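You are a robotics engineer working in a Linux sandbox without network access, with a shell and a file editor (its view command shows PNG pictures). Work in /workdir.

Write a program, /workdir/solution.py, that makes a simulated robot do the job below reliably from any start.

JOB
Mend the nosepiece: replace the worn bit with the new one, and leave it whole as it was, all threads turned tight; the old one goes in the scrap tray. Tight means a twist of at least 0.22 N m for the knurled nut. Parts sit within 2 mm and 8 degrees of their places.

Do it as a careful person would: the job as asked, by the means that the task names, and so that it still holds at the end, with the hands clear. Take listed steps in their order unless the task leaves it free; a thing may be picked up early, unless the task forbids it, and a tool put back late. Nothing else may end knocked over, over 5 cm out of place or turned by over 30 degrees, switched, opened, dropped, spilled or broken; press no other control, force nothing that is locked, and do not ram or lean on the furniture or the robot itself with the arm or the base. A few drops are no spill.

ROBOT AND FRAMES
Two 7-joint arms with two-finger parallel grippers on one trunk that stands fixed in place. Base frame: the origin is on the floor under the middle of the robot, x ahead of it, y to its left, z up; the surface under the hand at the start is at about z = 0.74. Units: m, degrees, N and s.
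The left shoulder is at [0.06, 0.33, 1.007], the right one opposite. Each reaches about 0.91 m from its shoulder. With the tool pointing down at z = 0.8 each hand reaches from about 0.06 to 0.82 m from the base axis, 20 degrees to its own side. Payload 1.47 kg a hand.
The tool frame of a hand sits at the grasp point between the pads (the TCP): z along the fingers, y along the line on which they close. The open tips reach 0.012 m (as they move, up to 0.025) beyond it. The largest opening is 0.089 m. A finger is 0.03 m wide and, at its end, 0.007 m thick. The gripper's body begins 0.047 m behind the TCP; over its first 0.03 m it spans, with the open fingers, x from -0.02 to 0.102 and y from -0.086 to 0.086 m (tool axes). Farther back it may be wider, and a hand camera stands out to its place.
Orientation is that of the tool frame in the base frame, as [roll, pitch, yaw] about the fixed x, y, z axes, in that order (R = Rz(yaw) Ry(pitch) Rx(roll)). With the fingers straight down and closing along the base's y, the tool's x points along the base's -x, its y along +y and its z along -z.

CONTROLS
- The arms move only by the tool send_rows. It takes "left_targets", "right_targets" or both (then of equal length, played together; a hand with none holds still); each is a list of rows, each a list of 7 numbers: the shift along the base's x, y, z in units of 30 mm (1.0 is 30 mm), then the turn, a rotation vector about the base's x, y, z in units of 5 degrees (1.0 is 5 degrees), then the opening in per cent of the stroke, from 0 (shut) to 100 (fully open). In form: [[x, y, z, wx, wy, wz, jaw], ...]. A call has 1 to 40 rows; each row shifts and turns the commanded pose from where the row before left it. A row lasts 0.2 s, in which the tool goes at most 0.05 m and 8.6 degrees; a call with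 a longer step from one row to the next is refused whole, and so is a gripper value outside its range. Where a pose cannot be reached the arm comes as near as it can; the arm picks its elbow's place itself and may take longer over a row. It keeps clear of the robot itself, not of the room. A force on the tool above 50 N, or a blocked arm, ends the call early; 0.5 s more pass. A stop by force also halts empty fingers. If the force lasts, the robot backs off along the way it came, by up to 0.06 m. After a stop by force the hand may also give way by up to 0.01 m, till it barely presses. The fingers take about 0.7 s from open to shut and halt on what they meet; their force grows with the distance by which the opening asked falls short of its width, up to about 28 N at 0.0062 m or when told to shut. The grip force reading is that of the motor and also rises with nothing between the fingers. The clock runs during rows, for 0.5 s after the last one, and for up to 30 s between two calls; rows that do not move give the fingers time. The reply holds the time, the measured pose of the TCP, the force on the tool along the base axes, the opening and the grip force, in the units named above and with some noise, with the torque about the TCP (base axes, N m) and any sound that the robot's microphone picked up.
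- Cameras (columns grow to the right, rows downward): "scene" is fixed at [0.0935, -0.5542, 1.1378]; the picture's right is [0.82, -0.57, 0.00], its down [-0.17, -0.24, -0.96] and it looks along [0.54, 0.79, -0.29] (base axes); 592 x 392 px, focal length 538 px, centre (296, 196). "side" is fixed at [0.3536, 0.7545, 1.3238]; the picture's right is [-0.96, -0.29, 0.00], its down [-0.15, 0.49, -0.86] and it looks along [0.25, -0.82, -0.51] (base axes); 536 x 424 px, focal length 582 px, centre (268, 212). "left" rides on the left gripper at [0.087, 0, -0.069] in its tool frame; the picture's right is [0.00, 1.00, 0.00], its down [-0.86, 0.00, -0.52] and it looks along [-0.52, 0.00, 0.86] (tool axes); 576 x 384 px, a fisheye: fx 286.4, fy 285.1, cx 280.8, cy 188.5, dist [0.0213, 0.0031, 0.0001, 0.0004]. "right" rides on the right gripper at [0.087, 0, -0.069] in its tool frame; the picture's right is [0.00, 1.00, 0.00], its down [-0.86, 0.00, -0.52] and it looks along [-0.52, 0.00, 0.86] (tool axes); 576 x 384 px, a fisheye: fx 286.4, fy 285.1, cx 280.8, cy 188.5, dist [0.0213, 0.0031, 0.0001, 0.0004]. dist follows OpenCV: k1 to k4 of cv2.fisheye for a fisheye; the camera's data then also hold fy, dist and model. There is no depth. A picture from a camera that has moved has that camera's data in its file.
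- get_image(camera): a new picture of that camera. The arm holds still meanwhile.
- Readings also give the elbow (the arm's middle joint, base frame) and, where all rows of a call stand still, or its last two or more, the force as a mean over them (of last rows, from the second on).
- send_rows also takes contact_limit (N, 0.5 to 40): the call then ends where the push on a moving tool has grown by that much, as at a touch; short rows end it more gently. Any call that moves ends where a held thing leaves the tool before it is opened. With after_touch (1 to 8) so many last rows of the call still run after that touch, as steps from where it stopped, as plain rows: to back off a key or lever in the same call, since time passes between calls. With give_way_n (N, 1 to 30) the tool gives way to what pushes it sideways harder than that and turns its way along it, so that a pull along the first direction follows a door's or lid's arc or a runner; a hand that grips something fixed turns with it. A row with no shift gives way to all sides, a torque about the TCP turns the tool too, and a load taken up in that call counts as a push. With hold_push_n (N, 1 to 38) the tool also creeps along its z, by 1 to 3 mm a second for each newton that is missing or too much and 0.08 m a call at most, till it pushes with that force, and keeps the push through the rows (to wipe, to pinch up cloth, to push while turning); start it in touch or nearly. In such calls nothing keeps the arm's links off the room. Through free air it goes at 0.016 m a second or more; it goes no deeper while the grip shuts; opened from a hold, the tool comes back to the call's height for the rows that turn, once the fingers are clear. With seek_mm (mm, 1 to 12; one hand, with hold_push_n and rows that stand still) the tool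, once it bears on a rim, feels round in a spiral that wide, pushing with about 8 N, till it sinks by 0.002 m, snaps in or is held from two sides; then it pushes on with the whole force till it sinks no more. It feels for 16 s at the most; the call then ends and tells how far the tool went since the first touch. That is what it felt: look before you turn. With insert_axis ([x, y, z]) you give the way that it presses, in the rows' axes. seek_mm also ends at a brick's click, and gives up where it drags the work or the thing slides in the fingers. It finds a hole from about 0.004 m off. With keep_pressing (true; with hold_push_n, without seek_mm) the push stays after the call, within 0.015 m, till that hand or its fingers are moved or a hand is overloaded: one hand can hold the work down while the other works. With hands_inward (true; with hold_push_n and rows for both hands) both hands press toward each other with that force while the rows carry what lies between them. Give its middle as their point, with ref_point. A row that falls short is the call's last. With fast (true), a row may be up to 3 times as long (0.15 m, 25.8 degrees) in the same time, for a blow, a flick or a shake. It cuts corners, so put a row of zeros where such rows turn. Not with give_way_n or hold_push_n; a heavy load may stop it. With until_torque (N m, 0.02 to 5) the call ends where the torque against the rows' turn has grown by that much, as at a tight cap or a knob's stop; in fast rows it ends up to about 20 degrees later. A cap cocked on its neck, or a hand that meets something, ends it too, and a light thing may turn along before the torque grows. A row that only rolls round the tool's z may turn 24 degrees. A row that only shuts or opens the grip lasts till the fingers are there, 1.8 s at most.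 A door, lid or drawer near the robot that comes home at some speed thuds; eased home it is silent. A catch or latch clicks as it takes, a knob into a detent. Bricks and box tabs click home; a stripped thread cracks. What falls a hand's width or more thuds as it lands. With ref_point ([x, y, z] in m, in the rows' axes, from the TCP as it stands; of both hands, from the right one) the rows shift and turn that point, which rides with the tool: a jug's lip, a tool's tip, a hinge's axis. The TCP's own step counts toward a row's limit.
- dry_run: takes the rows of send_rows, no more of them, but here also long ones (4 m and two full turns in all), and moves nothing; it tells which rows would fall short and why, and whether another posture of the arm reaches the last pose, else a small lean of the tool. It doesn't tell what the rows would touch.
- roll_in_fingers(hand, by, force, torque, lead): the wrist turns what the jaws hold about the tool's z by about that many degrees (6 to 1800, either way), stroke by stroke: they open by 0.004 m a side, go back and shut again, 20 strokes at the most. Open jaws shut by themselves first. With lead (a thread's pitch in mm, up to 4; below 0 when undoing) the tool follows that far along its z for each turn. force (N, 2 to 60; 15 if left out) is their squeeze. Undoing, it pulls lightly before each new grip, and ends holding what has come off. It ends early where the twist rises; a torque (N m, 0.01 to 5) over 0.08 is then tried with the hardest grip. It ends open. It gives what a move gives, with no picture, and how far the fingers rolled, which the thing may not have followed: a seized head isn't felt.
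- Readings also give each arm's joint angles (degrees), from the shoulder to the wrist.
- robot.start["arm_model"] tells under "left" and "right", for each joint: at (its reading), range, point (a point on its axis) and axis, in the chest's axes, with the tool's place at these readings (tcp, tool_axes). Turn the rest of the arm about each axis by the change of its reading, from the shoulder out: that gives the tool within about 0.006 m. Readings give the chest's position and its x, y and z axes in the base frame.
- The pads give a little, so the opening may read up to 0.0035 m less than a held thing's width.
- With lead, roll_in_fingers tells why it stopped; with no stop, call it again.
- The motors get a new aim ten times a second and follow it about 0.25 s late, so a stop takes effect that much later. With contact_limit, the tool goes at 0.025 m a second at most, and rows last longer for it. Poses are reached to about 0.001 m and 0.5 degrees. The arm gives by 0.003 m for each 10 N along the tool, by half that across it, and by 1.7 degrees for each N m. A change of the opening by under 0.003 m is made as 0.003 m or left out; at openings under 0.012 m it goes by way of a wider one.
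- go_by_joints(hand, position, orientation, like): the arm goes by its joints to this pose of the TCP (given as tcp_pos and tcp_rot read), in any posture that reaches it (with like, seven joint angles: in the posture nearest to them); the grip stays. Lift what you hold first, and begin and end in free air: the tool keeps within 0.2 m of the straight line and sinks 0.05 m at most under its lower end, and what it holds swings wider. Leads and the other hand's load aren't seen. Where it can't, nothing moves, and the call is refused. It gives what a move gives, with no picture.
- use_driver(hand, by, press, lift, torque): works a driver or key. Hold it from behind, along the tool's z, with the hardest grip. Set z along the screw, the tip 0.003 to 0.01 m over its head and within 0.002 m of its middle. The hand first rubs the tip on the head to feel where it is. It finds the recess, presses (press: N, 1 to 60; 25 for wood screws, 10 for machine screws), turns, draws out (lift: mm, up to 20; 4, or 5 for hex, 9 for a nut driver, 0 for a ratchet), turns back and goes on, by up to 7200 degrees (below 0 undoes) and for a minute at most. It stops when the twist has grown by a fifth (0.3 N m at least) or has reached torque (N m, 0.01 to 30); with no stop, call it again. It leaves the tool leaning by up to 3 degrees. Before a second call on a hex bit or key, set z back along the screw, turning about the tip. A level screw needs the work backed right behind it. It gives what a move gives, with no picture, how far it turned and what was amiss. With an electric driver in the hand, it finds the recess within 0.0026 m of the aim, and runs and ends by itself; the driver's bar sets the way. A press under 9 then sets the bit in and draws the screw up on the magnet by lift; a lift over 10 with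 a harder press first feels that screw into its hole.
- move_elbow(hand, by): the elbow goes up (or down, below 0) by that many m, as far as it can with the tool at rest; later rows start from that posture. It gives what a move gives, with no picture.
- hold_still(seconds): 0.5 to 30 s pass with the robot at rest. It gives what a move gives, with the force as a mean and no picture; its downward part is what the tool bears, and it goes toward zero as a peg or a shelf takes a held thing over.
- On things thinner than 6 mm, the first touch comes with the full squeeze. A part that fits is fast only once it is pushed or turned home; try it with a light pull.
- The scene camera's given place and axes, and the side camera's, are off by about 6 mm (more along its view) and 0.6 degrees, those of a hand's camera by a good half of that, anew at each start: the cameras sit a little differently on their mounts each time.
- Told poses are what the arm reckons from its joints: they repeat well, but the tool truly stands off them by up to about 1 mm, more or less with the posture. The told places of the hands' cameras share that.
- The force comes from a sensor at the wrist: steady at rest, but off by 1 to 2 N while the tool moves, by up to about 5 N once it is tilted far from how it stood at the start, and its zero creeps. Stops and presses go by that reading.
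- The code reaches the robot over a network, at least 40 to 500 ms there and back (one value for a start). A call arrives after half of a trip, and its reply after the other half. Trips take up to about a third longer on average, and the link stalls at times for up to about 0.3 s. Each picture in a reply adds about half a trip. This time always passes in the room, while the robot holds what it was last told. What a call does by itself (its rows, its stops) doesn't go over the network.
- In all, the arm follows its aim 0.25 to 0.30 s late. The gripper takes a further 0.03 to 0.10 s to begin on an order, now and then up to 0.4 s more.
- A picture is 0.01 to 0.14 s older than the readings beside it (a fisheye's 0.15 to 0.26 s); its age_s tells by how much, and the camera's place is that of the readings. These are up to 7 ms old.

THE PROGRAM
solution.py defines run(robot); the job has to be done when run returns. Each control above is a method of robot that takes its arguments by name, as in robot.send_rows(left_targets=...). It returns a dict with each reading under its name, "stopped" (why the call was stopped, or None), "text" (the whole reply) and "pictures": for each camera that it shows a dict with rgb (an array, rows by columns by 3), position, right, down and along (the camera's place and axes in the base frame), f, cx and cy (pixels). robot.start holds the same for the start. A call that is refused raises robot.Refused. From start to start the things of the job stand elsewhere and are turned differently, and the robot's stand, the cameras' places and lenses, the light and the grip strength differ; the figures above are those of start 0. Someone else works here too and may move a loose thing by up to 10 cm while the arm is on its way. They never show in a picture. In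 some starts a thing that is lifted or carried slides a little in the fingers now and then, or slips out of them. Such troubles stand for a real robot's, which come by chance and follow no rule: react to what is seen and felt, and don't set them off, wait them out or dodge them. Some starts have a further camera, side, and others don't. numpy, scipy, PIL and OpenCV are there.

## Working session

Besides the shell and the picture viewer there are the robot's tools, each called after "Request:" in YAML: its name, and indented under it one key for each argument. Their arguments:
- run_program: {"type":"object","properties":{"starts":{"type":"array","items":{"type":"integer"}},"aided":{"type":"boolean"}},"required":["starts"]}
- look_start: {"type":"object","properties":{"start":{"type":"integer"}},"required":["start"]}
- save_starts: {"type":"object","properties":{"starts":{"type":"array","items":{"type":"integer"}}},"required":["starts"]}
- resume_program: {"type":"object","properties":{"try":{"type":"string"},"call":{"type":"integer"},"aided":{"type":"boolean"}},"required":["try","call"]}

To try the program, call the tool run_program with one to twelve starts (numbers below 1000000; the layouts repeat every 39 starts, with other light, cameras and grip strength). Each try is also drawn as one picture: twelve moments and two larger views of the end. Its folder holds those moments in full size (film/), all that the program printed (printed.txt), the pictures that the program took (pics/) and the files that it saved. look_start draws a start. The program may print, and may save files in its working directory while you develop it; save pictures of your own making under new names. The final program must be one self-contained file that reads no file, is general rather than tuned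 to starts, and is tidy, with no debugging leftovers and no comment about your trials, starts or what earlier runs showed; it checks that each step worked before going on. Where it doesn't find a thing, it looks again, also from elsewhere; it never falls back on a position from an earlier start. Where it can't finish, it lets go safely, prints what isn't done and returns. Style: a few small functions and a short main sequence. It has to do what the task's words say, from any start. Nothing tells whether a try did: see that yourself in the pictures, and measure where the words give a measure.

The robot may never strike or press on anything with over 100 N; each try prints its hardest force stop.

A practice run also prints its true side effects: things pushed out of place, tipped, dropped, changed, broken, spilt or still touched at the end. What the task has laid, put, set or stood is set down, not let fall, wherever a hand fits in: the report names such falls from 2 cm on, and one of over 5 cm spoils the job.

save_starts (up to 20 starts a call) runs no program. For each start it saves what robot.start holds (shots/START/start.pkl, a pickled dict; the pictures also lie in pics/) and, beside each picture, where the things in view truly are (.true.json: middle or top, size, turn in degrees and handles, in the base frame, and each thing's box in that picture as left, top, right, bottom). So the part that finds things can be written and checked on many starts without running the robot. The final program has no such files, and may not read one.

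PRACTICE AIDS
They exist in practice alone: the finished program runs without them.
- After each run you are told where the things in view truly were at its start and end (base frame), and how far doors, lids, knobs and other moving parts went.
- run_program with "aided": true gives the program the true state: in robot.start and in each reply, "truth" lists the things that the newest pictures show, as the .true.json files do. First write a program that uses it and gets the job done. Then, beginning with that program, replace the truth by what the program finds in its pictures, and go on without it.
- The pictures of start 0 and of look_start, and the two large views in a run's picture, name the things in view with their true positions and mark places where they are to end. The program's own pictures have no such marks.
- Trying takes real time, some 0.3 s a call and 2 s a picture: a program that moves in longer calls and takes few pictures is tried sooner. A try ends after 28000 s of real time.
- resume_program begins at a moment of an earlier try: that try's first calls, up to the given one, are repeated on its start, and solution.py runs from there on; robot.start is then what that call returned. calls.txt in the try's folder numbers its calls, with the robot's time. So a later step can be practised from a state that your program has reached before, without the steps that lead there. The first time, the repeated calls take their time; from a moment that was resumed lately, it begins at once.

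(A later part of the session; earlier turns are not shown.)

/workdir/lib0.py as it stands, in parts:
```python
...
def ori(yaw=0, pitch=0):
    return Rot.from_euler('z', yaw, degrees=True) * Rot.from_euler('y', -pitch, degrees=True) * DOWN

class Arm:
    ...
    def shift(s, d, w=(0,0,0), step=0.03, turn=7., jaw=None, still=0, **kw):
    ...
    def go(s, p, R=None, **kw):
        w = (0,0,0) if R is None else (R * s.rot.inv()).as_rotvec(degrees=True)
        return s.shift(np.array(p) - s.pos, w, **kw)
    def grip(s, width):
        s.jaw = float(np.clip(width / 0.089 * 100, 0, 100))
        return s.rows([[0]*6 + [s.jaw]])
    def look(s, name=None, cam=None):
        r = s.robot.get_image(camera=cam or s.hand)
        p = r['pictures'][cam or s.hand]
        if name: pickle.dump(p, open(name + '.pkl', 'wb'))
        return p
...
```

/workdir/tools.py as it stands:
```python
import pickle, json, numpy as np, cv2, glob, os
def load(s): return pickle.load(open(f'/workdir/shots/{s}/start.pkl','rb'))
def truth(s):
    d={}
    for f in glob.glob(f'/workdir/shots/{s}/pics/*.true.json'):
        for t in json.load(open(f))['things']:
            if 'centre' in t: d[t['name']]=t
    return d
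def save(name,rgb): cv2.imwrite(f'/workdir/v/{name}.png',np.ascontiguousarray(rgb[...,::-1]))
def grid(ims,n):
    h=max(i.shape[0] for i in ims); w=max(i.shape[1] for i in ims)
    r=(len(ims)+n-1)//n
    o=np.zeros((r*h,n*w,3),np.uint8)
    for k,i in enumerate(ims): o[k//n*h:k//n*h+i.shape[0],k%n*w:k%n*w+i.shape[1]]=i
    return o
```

Request:
run_program:
  starts: [0]
  aided: true

```text
start 0: the program ran to its end; ended at 29 s after 23 calls; force stops 0; side effects: none; picture: runs/002_start0/film.png
truly, at the start (base frame, m): new bit middle [0.672, -0.038, 0.789], turned -97.0 degrees; guide tube middle [0.633, 0.105, 0.835], turned -90.0 degrees; knurled nut middle [0.633, 0.105, 0.814], turned -90.0 degrees; jaw head middle [0.641, 0.105, 0.872], turned -90.0 degrees; scrap tray top [0.543, -0.095, 0.744], turned -90.0 degrees; scrap tray middle [0.543, -0.095, 0.754], turned -90.0 degrees
truly, at the end (base frame, m): new bit middle [0.672, -0.038, 0.789], turned -97.0 degrees; guide tube middle [0.633, 0.105, 0.835], turned -90.0 degrees; knurled nut middle [0.633, 0.105, 0.814], turned -90.0 degrees; jaw head middle [0.641, 0.105, 0.872], turned -90.0 degrees; scrap tray top [0.543, -0.095, 0.744], turned -90.0 degrees; kitting board middle [0.669, -0.063, 0.749], turned -97.0 degrees; scrap tray middle [0.543, -0.095, 0.754], turned -90.0 degrees; leaflet middle [0.841, 0.182, 0.873], turned -85.0 degrees; kitting board middle [0.633, 0.295, 0.748], turned -90.0 degrees
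.1, 0.3, 0.1]
right_torque: [-0.04, 0.02, 0.0]
right_opening: 0.0889
right_gripper_force: 0.2
right_joint angles: [56.2, -18.8, -17.4, 113.3, -5.6, 84.6, -139.9]
right_elbow: [0.0469, -0.3778, 1.3009]
left joints allow a turn about the tool's z of: [50.0, -320.0]
chest position: [-0.0, -0.0001, 1.007]
chest axes: [[1.0, -0.0001, 0.0], [0.0001, 1.0, 0.0], [0.0, 0.0, 1.0]]
rows t 4.4 [0.633, 0.1049, 0.929] [180.0, 0.1, -179.9] F [0.0, 0.0, 0.0] T [-0.01, 0.01, 0.0] op 0.0889 0.0 stop None J [161.7, -45.4, -119.7, 79.9, -39.5, 77.0, -136.8] []
rows t 6.7 [0.6325, 0.295, 0.9304] [-179.9, 0.1, 179.9] F [-0.2, 0.0, 0.2] T [0.01, -0.02, 0.0] op 0.0889 0.0 stop None J [135.0, -37.7, -116.3, 93.2, -35.2, 71.6, -154.6] []
rows t 8.5 [0.6341, 0.295, 0.7999] [-180.0, -0.1, 179.9] F [0.0, 0.2, 0.2] T [-0.03, 0.01, 0.0] op 0.0889 0.1 stop None J [139.1, -47.8, -125.0, 99.3, -45.5, 58.3, -148.9] []
rows t 10.5 [0.6322, 0.2956, 0.9599] [-180.0, 0.0, 179.9] F [-0.2, 0.0, -0.5] T [0.01, -0.03, 0.0] op 0.0889 0.0 stop None J [134.8, -36.4, -114.6, 90.1, -33.8, 75.6, -155.5] []
rows t 13.2 [0.7202, 0.1701, 0.95] [-179.9, 14.8, -179.8] F [-0.1, 0.5, 0.3] T [-0.08, 0.01, -0.01] op 0.0889 0.0 stop None J [157.0, -45.4, -122.4, 78.2, -47.4, 64.8, -141.6] []
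rows t 14.8 [0.7193, 0.1051, 0.9503] [179.7, 14.9, 179.9] F [0.1, 0.5, 0.6] T [-0.07, 0.03, 0.0] op 0.0889 0.1 stop None J [167.7, -48.2, -125.3, 70.9, -48.7, 68.0, -137.6] []
rows t 16.6 [0.72, 0.0402, 0.9497] [-179.8, 15.2, 180.0] F [-0.3, 0.8, 0.3] T [-0.13, -0.02, -0.02] op 0.0889 0.0 stop None J [175.3, -58.0, -116.2, 59.4, -60.8, 76.4, -132.3] []
rows t 19.6 [0.5507, 0.1047, 0.9804] [179.8, 30.1, -179.9] F [-0.3, 1.1, 0.8] T [-0.14, 0.02, -0.05] op 0.0889 0.1 stop None J [119.2, -29.4, -81.5, 123.4, -63.8, 51.0, -109.0] []
rows t 22.1 [0.5792, 0.1052, 0.8588] [-179.8, 44.7, -179.8] F [-0.4, 1.7, 1.1] T [-0.17, 0.08, -0.13] op 0.0889 0.1 stop None J [143.0, -31.9, -113.1, 128.1, -108.4, 40.6, -71.0] []
rows t 23.4 [0.5799, 0.1054, 0.8097] [-179.9, 45.2, 180.0] F [-0.4, 1.8, 1.2] T [-0.17, 0.09, -0.15] op 0.0889 0.0 stop None J [149.0, -38.7, -119.6, 127.4, -118.4, 44.3, -64.2] []
rows t 25.7 [0.5493, 0.1038, 0.981] [-179.9, 0.3, 179.6] F [0.0, -0.4, 0.2] T [0.06, 0.01, 0.0] op 0.0889 0.1 stop None J [143.0, -39.4, -97.8, 96.7, -39.9, 79.6, -129.1] []
rows t 28.4 [0.6399, 0.0015, 0.892] [179.9, -0.1, -179.9] F [0.0, 0.1, 0.1] T [-0.01, 0.0, 0.0] op 0.0889 0.1 stop None J [175.2, -71.8, -96.5, 60.6, -70.9, 93.6, -124.5] []
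```

```bash
cd /workdir; ls -R runs/002_start0; cat runs/002_start0/calls.txt; head -30 runs/002_start0/printed.txt; python3 -c "
from tools import *
fs=sorted(glob.glob('runs/002_start0/pics/*left.png'));print(fs)
save('a',grid([cv2.imread(f)[...,::-1] for f in fs][-10:],3))"
```

```text
runs/002_start0:
calls.txt
film
film.png
pics
printed.txt
solution.py

runs/002_start0/film:
00_0s.png
01_0s.png
02_7s.png
03_7s.png
04_13s.png
05_13s.png
06_20s.png
07_20s.png
08_26s.png
09_26s.png
10_29s.png
11_29s.png

runs/002_start0/pics:
000_left.json
000_left.png
000_right.json
000_right.png
000_scene.json
000_scene.png
000_side.json
000_side.png
002_left.json
002_left.png
004_left.json
004_left.png
007_left.json
007_left.png
009_left.json
009_left.png
013_left.json
013_left.png
015_left.json
015_left.png
017_left.json
017_left.png
021_left.json
021_left.png
023_left.json
023_left.png
027_left.json
027_left.png
1 2.6 s send_rows
2 2.7 s get_image
3 4.4 s send_rows
4 4.5 s get_image
5 6.7 s send_rows
6 6.8 s get_image
7 8.5 s send_rows
8 8.6 s get_image
9 10.5 s send_rows
10 13.2 s send_rows
11 13.3 s get_image
12 14.8 s send_rows
13 15.1 s get_image
14 16.6 s send_rows
15 16.7 s get_image
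16 19.6 s send_rows
17 22.1 s send_rows
18 22.3 s get_image
19 23.4 s send_rows
20 23.6 s get_image
21 25.7 s send_rows
22 28.4 s send_rows
23 28.5 s get_image
rows t 2.6 [0.5497, 0.105, 1.0] [180.0, 0.1, -179.9] F [0.3, 0.1, 0.1] T [-0.02, 0.05, 0.0] op 0.0889 0.0 stop None J [147.1, -28.3, -108.2, 95.2, -27.6, 76.9, -136.4] []
time_s: 2.6
left_tcp_pos: [0.5497, 0.105, 1.0]
left_tcp_rot: [180.0, 0.1, -179.9]
left_ft_force: [0.3, 0.1, 0.1]
left_torque: [-0.02, 0.05, 0.0]
left_opening: 0.0889
left_gripper_force: 0.0
left_joint angles: [147.1, -28.3, -108.2, 95.2, -27.6, 76.9, -136.4]
left_elbow: [0.2161, 0.371, 1.2569]
right_tcp_pos: [0.3768, -0.1096, 1.0991]
right_tcp_rot: [179.9, 0.2, -180.0]
right_ft_force: [0.1, 0.3, 0.1]
right_torque: [-0.04, 0.02, 0.0]
right_opening: 0.0889
right_gripper_force: 0.2
right_joint angles: [56.2, -18.8, -17.4, 113.3, -5.6, 84.6, -139.9]
right_elbow: [0.0469, -0.3778, 1.3009]
left joints allow a turn about the tool's z of: [50.0, -320.0]
chest position: [-0.0, -0.0001, 1.007]
chest axes: [[1.0, -0.0001, 0.0], [0.0001, 1.0, 0.0], [0.0, 0.0, 1.0]]
rows t 4.4 [0.633, 0.1049, 0.929] [180.0, 0.1, -179.9] F [0.0, 0.0, 0.0] T [-0.01, 0.01, 0.0] op 0.0889 0.0 stop None J [161.7, -45.4, -119.7, 79.9, -39.5, 77.0, -136.8] []
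rows t 6.7 [0.6325, 0.295, 0.9304] [-179.9, 0.1, 179.9] F [-0.2, 0.0, 0.2] T [0.01, -0.02, 0.0] op 0.0889 0.0 stop None J [135.0, -37.7, -116.3, 93.2, -35.2, 71.6, -154.6] []
rows t 8.5 [0.6341, 0.295, 0.7999] [-180.0, -0.1, 179.9] F [0.0, 0.2, 0.2] T [-0.03, 0.01, 0.0] op 0.0889 0.1 stop None J [139.1, -47.8, -125.0, 99.3, -45.5, 58.3, -148.9] []
rows t 10.5 [0.6322, 0.2956, 0.9599] [-180.0, 0.0, 179.9] F [-0.2, 0.0, -0.5] T [0.01, -0.03, 0.0] op 0.0889 0.0 stop None J [134.8, -36.4, -114.6, 90.1, -33.8, 75.6, -155.5] []
rows t 13.2 [0.7202, 0.1701, 0.95] [-179.9, 14.8, -179.8] F [-0.1, 0.5, 0.3] T [-0.08, 0.01, -0.01] op 0.0889 0.0 stop None J [157.0, -45.4, -122.4, 78.2, -47.4, 64.8, -141.6] []
rows t 14.8 [0.7193, 0.1051, 0.9503] [179.7, 14.9, 179.9] F [0.1, 0.5, 0.6] T [-0.07, 0.03, 0.0] op 0.0889 0.1 stop None J [167.7, -48.2, -125.3, 70.9, -48.7, 68.0, -137.6] []
rows t 16.6 [0.72, 0.0402, 0.9497] [-179.8, 15.2, 180.0] F [-0.3, 0.8, 0.3] T [-0.13, -0.02, -0.02] op 0.0889 0.0 stop None J [175.3, -58.0, -116.2, 59.4, -60.8, 76.4, -132.3] []
rows t 19.6 [0.5507, 0.1047, 0.9804] [179.8, 30.1, -179.9] F [-0.3, 1.1, 0.8] T [-0.14, 0.02, -0.05] op 0.0889 0.1 stop None J [119.2, -29.4, -81.5, 123.4, -63.8, 51.0, -109.0] []
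rows t 22.1 [0.5792, 0.1052, 0.8588] [-179.8, 44.7, -179.8] F [-0.4, 1.7, 1.1] T [-0.17, 0.08, -0.13] op 0.0889 0.1 stop None J [143.0, -31.9, -113.1, 128.1, -108.4, 40.6, -71.0] []
['runs/002_start0/pics/000_left.png', 'runs/002_start0/pics/002_left.png', 'runs/002_start0/pics/004_left.png', 'runs/002_start0/pics/007_left.png', 'runs/002_start0/pics/009_left.png', 'runs/002_start0/pics/013_left.png', 'runs/002_start0/pics/015_left.png', 'runs/002_start0/pics/017_left.png', 'runs/002_start0/pics/021_left.png', 'runs/002_start0/pics/023_left.png', 'runs/002_start0/pics/027_left.png']
```

View /workdir/v/a.png

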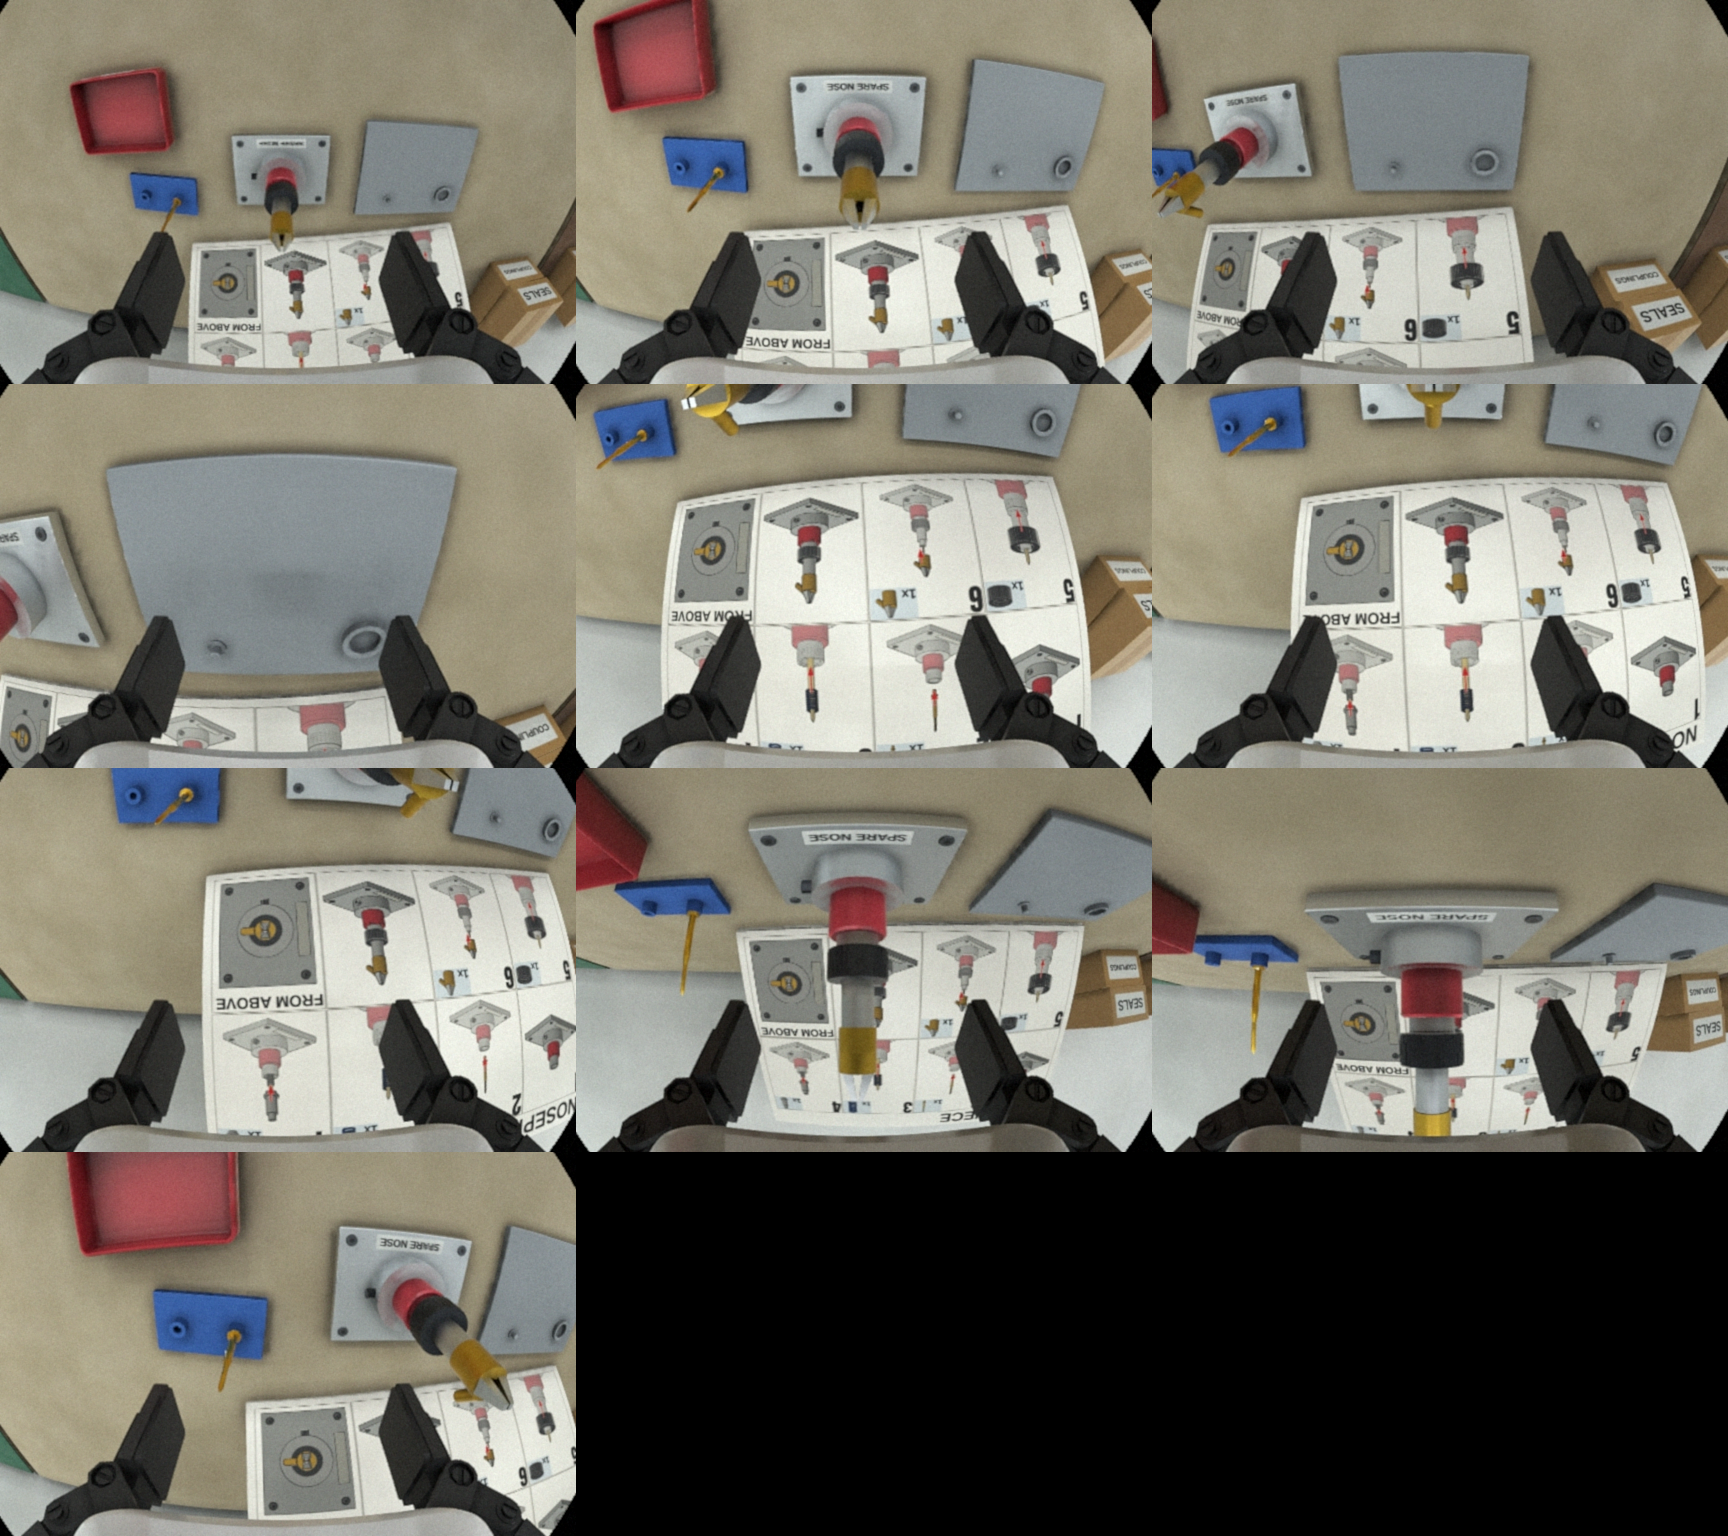

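```bash
cd /workdir; python3 -c "
from tools import *
R=lambda n:cv2.imread(f'runs/002_start0/pics/{n}_left.png')[::-1,::-1,::-1]
U=lambda a,k=4:cv2.resize(np.ascontiguousarray(a),None,fx=k,fy=k,interpolation=cv2.INTER_CUBIC)
save('a',U(R('013')[10:300,70:490]))
save('b',grid([U(R('021')[20:350,190:400]),U(R('023')[0:330,190:400])],2))
"
```

```text
(no output)
```

View /workdir/v/a.png

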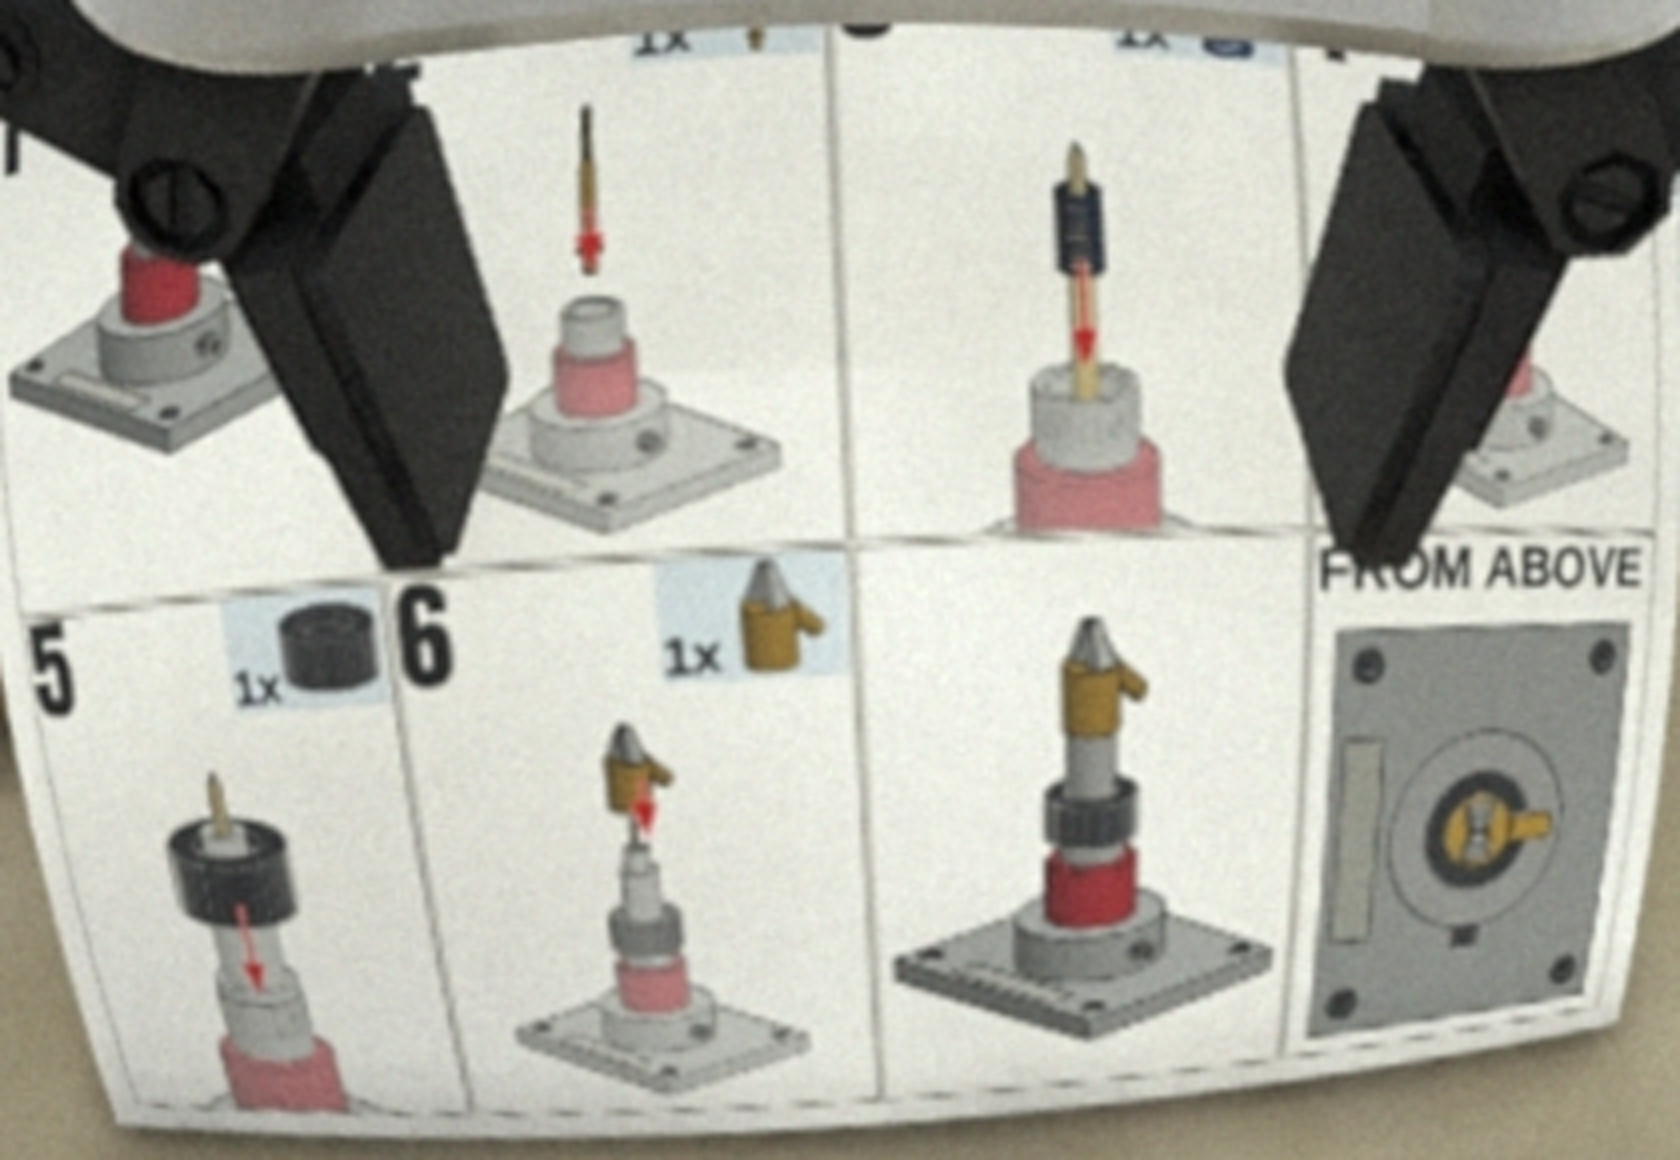

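View /workdir/v/b.png

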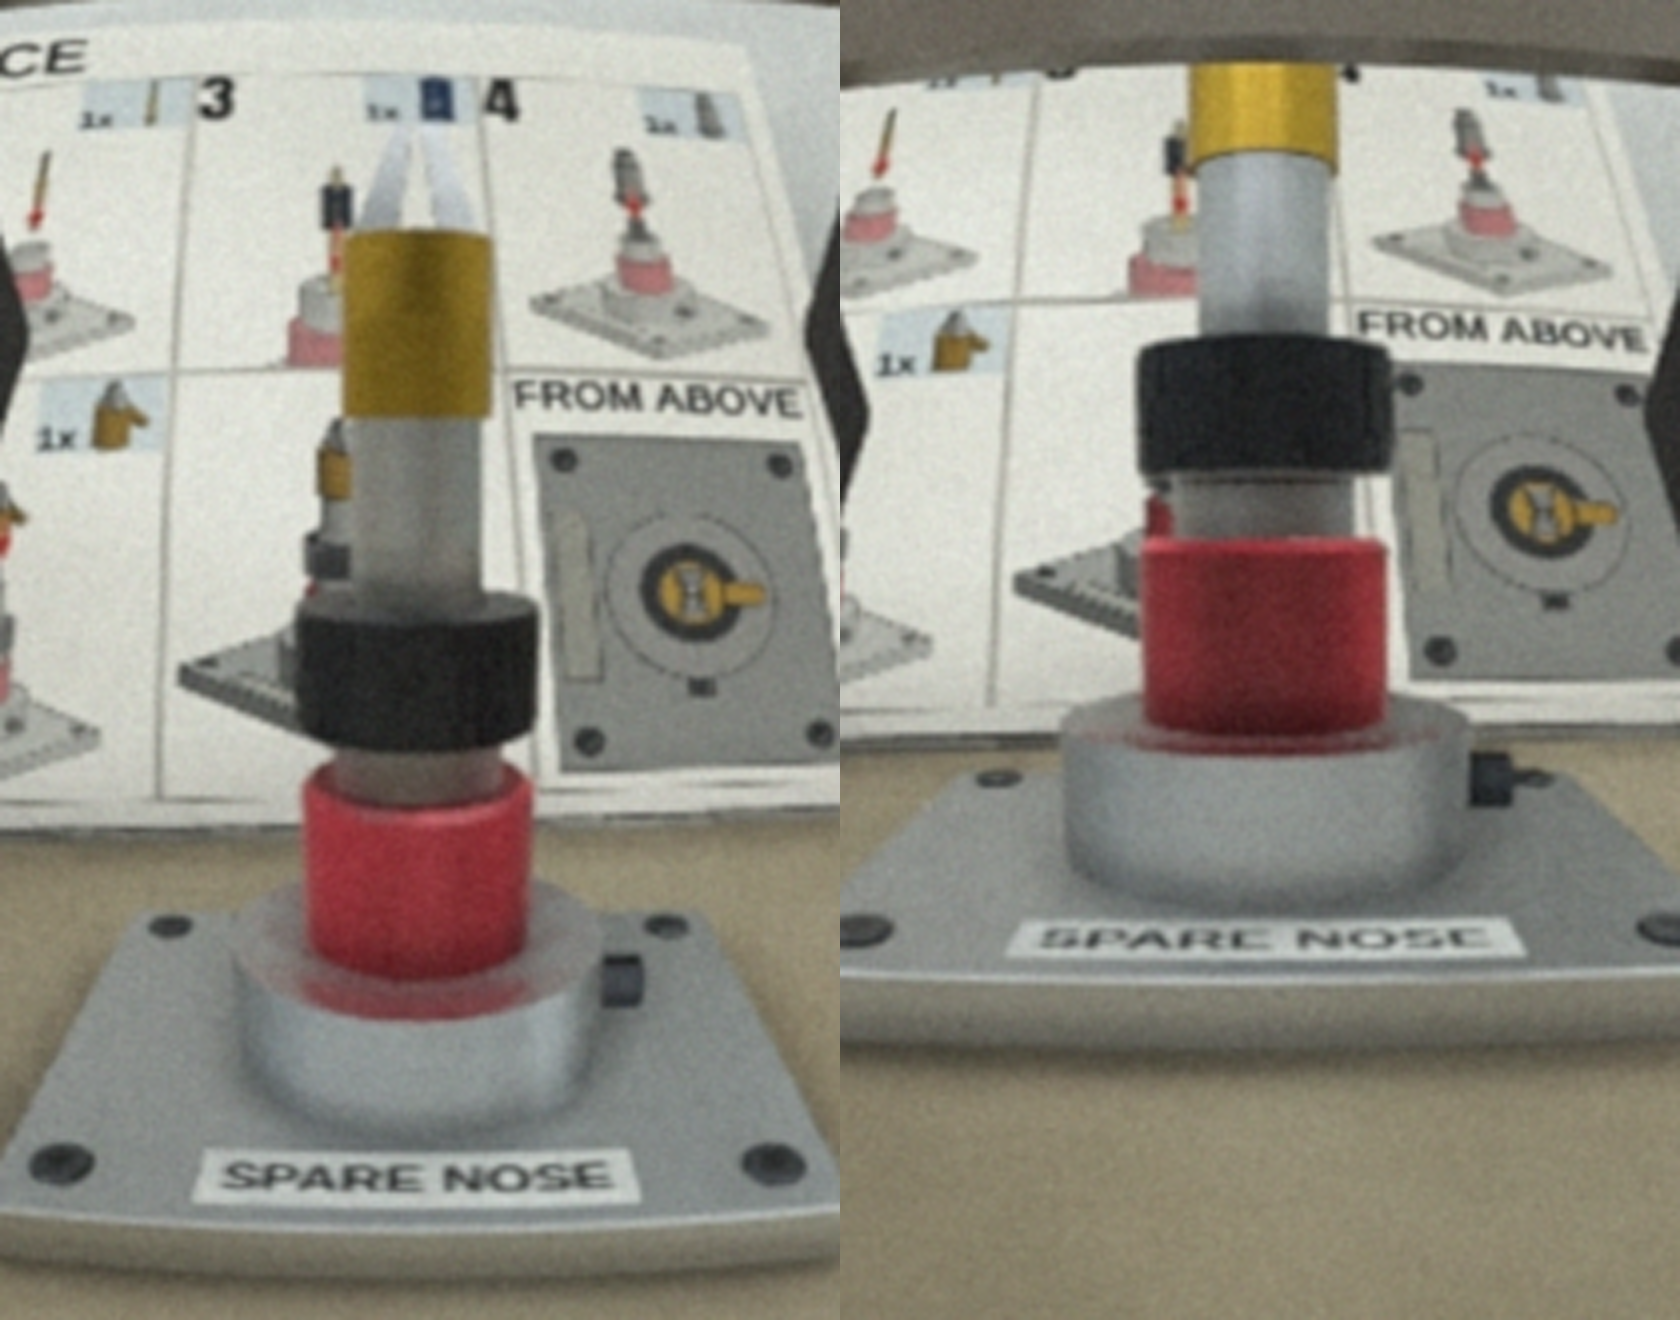

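```bash
cd /workdir; cat lib0.py > solution.py; cat >> solution.py <<'E'
def tr(r):
    for t in r.get('truth', []): print('   ', {k: v for k, v in t.items() if k != 'box'})
def run(robot):
    L = Arm(robot, 'left'); Rr = Arm(robot, 'right')
    X, Y = 0.633, 0.105
    Rr.go([0.56, -0.10, 0.92], ori(60, 0))
    Rr.go([0.605, -0.00, 0.86], ori(80, 45))
    Rr.look()
    L.go([X, Y+0.05, 1.0], ori(0, 0))
    L.go([X, Y, 0.93], ori(0, 0), jaw=50); L.look()
    L.go([X, Y, 0.879], ori(0, 0), contact_limit=8); L.look(); Rr.look()
    L.grip(0.0); print(L.r['text']); L.look(); Rr.look()
    for i in range(10):
        L.shift([0,0,0.002], still=2)
    tr(L.r)
    L.look(); Rr.look()
    L.shift([0,0,0.04], step=0.01)
    L.look(); Rr.look()
    tr(robot.get_image(camera='scene'))
E
```

```text
(no output)
```

Request:
run_program:
  starts: [0]
  aided: true

```text
start 0: the program ran to its end; ended at 29 s after 28 calls; force stops 0; side effects: nose jaws is still touched; picture: runs/003_start0/film.png
truly, at the start (base frame, m): new bit middle [0.672, -0.038, 0.789], turned -97.0 degrees; guide tube middle [0.633, 0.105, 0.835], turned -90.0 degrees; knurled nut middle [0.633, 0.105, 0.814], turned -90.0 degrees; jaw head middle [0.641, 0.105, 0.872], turned -90.0 degrees; scrap tray top [0.543, -0.095, 0.744], turned -90.0 degrees; scrap tray middle [0.543, -0.095, 0.754], turned -90.0 degrees
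truly, at the end (base frame, m): new bit middle [0.672, -0.038, 0.789], turned -97.0 degrees; guide tube middle [0.633, 0.105, 0.835], turned -90.0 degrees; knurled nut middle [0.633, 0.105, 0.814], turned -90.0 degrees; jaw head middle [0.64, 0.104, 0.931], turned -90.0 degrees; worn bit middle [0.633, 0.105, 0.837], turned -90.0 degrees; scrap tray top [0.543, -0.095, 0.744], turned -90.0 degrees; scrap tray middle [0.543, -0.095, 0.754], turned -90.0 degrees; kitting board middle [0.669, -0.063, 0.749], turned -97.0 degrees; leaflet middle [0.841, 0.182, 0.873], turned -85.0 degrees; kitting board middle [0.633, 0.295, 0.748], turned -90.0 degrees
tre': [0.641, 0.105, 0.891], 'size': [0.022, 0.038, 0.043], 'yaw': -90.0, 'tilt': 0, 'foot_top_z': [0.869, 0.912]}
    {'name': 'worn bit', 'centre': [0.633, 0.105, 0.837], 'size': [0.011, 0.011, 0.082], 'yaw': -90.0, 'tilt': 0, 'foot_top_z': [0.796, 0.878]}
    {'name': 'scrap tray', 'top': [0.543, -0.095, 0.744], 'size': [0.12, 0.09], 'yaw': -90.0}
    {'name': 'scrap tray', 'centre': [0.543, -0.095, 0.754], 'size': [0.13, 0.1, 0.028], 'yaw': -90.0, 'tilt': 0, 'foot_top_z': [0.74, 0.768]}
    {'name': 'kitting board', 'centre': [0.669, -0.063, 0.749], 'size': [0.1, 0.06, 0.019], 'yaw': -97.0, 'tilt': 0, 'foot_top_z': [0.74, 0.758]}
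    {'name': 'leaflet', 'centre': [0.841, 0.182, 0.873], 'size': [0.42, 0.193, 0.265], 'yaw': -85.0, 'tilt': 0, 'foot_top_z': [0.74, 1.005]}
    {'name': 'kitting board', 'centre': [0.633, 0.295, 0.748], 'size': [0.17, 0.14, 0.017], 'yaw': -90.0, 'tilt': 0, 'foot_top_z': [0.74, 0.757]}
rows t 28.6 [0.6329, 0.1051, 0.9392] [179.9, -0.2, -180.0] F [-0.1, 0.3, -0.7] T [-0.04, 0.0, 0.0] op 0.022 27.3 stop None J [161.1, -46.8, -116.7, 78.1, -41.4, 80.0, -136.2] []
    {'name': 'new bit', 'centre': [0.672, -0.038, 0.789], 'size': [0.011, 0.011, 0.082], 'yaw': -97.0, 'tilt': 0, 'foot_top_z': [0.748, 0.83]}
    {'name': 'guide tube', 'centre': [0.633, 0.105, 0.835], 'size': [0.025, 0.025, 0.054], 'yaw': -90.0, 'tilt': 0, 'foot_top_z': [0.808, 0.862]}
    {'name': 'knurled nut', 'centre': [0.633, 0.105, 0.814], 'size': [0.036, 0.036, 0.018], 'yaw': -90.0, 'tilt': 0, 'foot_top_z': [0.805, 0.823]}
    {'name': 'jaw head', 'centre': [0.64, 0.104, 0.931], 'size': [0.022, 0.038, 0.043], 'yaw': -90.0, 'tilt': 0, 'foot_top_z': [0.909, 0.952]}
    {'name': 'worn bit', 'centre': [0.633, 0.105, 0.837], 'size': [0.011, 0.011, 0.082], 'yaw': -90.0, 'tilt': 0, 'foot_top_z': [0.796, 0.878]}
    {'name': 'scrap tray', 'top': [0.543, -0.095, 0.744], 'size': [0.12, 0.09], 'yaw': -90.0}
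    {'name': 'scrap tray', 'centre': [0.543, -0.095, 0.754], 'size': [0.13, 0.1, 0.028], 'yaw': -90.0, 'tilt': 0, 'foot_top_z': [0.74, 0.768]}
    {'name': 'kitting board', 'centre': [0.669, -0.063, 0.749], 'size': [0.1, 0.06, 0.019], 'yaw': -97.0, 'tilt': 0, 'foot_top_z': [0.74, 0.758]}
    {'name': 'leaflet', 'centre': [0.841, 0.182, 0.873], 'size': [0.42, 0.193, 0.265], 'yaw': -85.0, 'tilt': 0, 'foot_top_z': [0.74, 1.005]}
    {'name': 'kitting board', 'centre': [0.633, 0.295, 0.748], 'size': [0.17, 0.14, 0.017], 'yaw': -90.0, 'tilt': 0, 'foot_top_z': [0.74, 0.757]}
```

```bash
cd /workdir; cat > show.py <<'E'
import sys
from tools import *
d=sorted(glob.glob('/workdir/runs/*'),key=os.path.getmtime)[-1] if sys.argv[1]=='last' else glob.glob(f'/workdir/runs/{sys.argv[1]}*')[0]
pat=sys.argv[2] if len(sys.argv)>2 else ''
a=int(sys.argv[3]) if len(sys.argv)>3 else 0
b=int(sys.argv[4]) if len(sys.argv)>4 else 999
fs=[f for f in sorted(glob.glob(f'{d}/pics/*{pat}*.png')) if not os.path.basename(f).startswith('000')][a:b]
ims=[]
for f in fs:
    im=cv2.imread(f)[...,::-1]
    if 'left' in f or 'right' in f: im=im[::-1,::-1]
    im=np.ascontiguousarray(im); cv2.putText(im,os.path.basename(f)[:-4],(5,375),0,0.5,(255,255,0),1); ims.append(im)
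print(d,len(ims)); save('a',grid(ims,3))
E
grep -v "{'name" runs/003_start0/printed.txt | cut -c1-170 | grep -v "^right_\|^chest"; python3 show.py last; cat runs/003_start0/calls.txt | tr '\n' ';'
```

```text
rows t 3.8 [0.5598, -0.0988, 0.9201] [179.8, -0.1, -119.6] F [0.1, 0.0, -0.4] T [0.02, 0.03, 0.0] op 0.0889 0.2 stop None J [146.4, -74.5, -79.4, 96.2, -73.1, 98.5, -175.
rows t 4.9 [0.567, -0.0838, 0.9106] [179.1, 7.0, -117.1] F [-0.2, 0.3, -0.3] T [-0.01, -0.02, 0.0] op 0.0889 0.0 stop None J [149.0, -94.8, -65.7, 99.6, -90.5, 107.7, -17
rows t 7.9 [0.6329, 0.1551, 0.9995] [180.0, 0.1, -179.9] F [0.0, 0.3, 0.2] T [-0.05, 0.01, 0.0] op 0.0889 0.1 stop None J [154.3, -41.8, -113.0, 76.3, -38.0, 85.5, -141.8
rows t 9.1 [0.6324, 0.1046, 0.9308] [180.0, 0.1, -180.0] F [0.1, 0.0, 0.2] T [-0.01, 0.02, 0.01] op 0.0444 0.1 stop None J [160.7, -46.6, -117.3, 79.7, -41.4, 78.1, -136.
rows t 12.0 [0.6334, 0.1056, 0.8789] [-179.9, 0.1, -180.0] F [0.0, 0.0, 0.2] T [0.0, 0.0, 0.0] op 0.0444 0.0 stop None J [160.0, -50.2, -118.7, 83.8, -44.9, 72.6, -134.0]
rows t 13.4 [0.6334, 0.1054, 0.8794] [179.9, -0.1, 180.0] F [1.4, -0.1, 1.5] T [-0.01, -0.05, 0.02] op 0.022 28.2 stop None J [160.3, -50.3, -118.8, 83.4, -44.9, 73.0, -1
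time_s: 13.4
left_tcp_pos: [0.6334, 0.1054, 0.8794]
left_tcp_rot: [179.9, -0.1, 180.0]
left_ft_force: [1.4, -0.1, 1.5]
left_mean force: [0.54, 0.16, 0.73]
left_torque: [-0.01, -0.05, 0.02]
left_opening: 0.022
left_gripper_force: 28.2
left_joint angles: [160.3, -50.3, -118.8, 83.4, -44.9, 73.0, -134.0]
left_elbow: [0.3032, 0.3679, 1.175]
left joints allow a turn about the tool's z of: [50.0, -320.0]
rows t 15.3 [0.6335, 0.1054, 0.8794] [179.9, -0.2, 180.0] F [0.6, -0.2, -1.9] T [-0.02, -0.09, 0.0] op 0.022 27.6 stop None J [160.3, -50.4, -118.8, 83.2, -44.9, 73.2, -1
rows t 16.6 [0.6336, 0.1054, 0.8795] [179.9, -0.3, -180.0] F [0.6, -0.7, -7.7] T [-0.04, -0.06, -0.01] op 0.022 27.8 stop None J [160.3, -50.4, -118.7, 83.2, -44.9, 73.3,
rows t 17.9 [0.6339, 0.1056, 0.8824] [179.9, -0.3, -180.0] F [-0.3, -0.2, -8.3] T [-0.04, -0.01, 0.0] op 0.022 28.4 stop None J [160.3, -50.3, -118.6, 83.0, -44.7, 73.6, 
rows t 19.2 [0.6339, 0.1054, 0.8897] [179.8, -0.2, -180.0] F [-2.7, 1.5, 0.0] T [0.03, 0.07, -0.01] op 0.022 28.3 stop None J [160.3, -49.8, -118.2, 82.4, -44.4, 74.4, -1
rows t 20.4 [0.6339, 0.1054, 0.8894] [179.8, -0.2, -180.0] F [-0.8, 0.6, 0.7] T [0.0, 0.02, 0.0] op 0.022 28.1 stop None J [160.4, -49.9, -118.2, 82.4, -44.4, 74.4, -134.
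rows t 21.7 [0.6335, 0.1054, 0.8909] [179.9, -0.2, -180.0] F [-0.2, 0.3, -0.5] T [-0.05, -0.03, 0.0] op 0.022 27.6 stop None J [160.3, -49.8, -118.1, 82.4, -44.4, 74.6, -
rows t 23.0 [0.6336, 0.1053, 0.8924] [179.9, -0.2, -180.0] F [-0.1, 0.3, -0.5] T [-0.04, -0.01, 0.0] op 0.022 28.0 stop None J [160.3, -49.7, -118.0, 82.3, -44.3, 74.8, -
rows t 24.3 [0.6335, 0.1052, 0.8943] [179.9, -0.2, -180.0] F [-0.3, 0.2, -0.4] T [-0.02, -0.04, -0.01] op 0.022 28.1 stop None J [160.3, -49.6, -117.8, 82.1, -44.2, 75.0,
rows t 25.5 [0.6334, 0.1054, 0.897] [179.9, -0.2, -180.0] F [0.0, 0.0, -0.3] T [0.01, -0.01, 0.0] op 0.022 27.8 stop None J [160.2, -49.5, -117.7, 82.0, -44.1, 75.2, -134
rows t 26.8 [0.6335, 0.1055, 0.8986] [179.9, -0.2, -180.0] F [-0.2, 0.2, -0.4] T [-0.03, -0.03, 0.0] op 0.022 28.1 stop None J [160.7, -48.6, -118.8, 81.9, -42.9, 74.9, -
rows t 28.6 [0.6329, 0.1051, 0.9392] [179.9, -0.2, -180.0] F [-0.1, 0.3, -0.7] T [-0.04, 0.0, 0.0] op 0.022 27.3 stop None J [161.1, -46.8, -116.7, 78.1, -41.4, 80.0, -13
/workdir/runs/003_start0 11
1 3.8 s send_rows;2 4.9 s send_rows;3 5.0 s get_image;4 7.9 s send_rows;5 9.1 s send_rows;6 9.2 s get_image;7 12.0 s send_rows;8 12.2 s get_image;9 12.3 s get_image;10 13.4 s send_rows;11 13.6 s get_image;12 13.8 s get_image;13 15.3 s send_rows;14 16.6 s send_rows;15 17.9 s send_rows;16 19.2 s send_rows;17 20.4 s send_rows;18 21.7 s send_rows;19 23.0 s send_rows;20 24.3 s send_rows;21 25.5 s send_rows;22 26.8 s send_rows;23 26.9 s get_image;24 27.1 s get_image;25 28.6 s send_rows;26 28.7 s get_image;27 29.1 s get_image;28 29.3 s get_image;
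```

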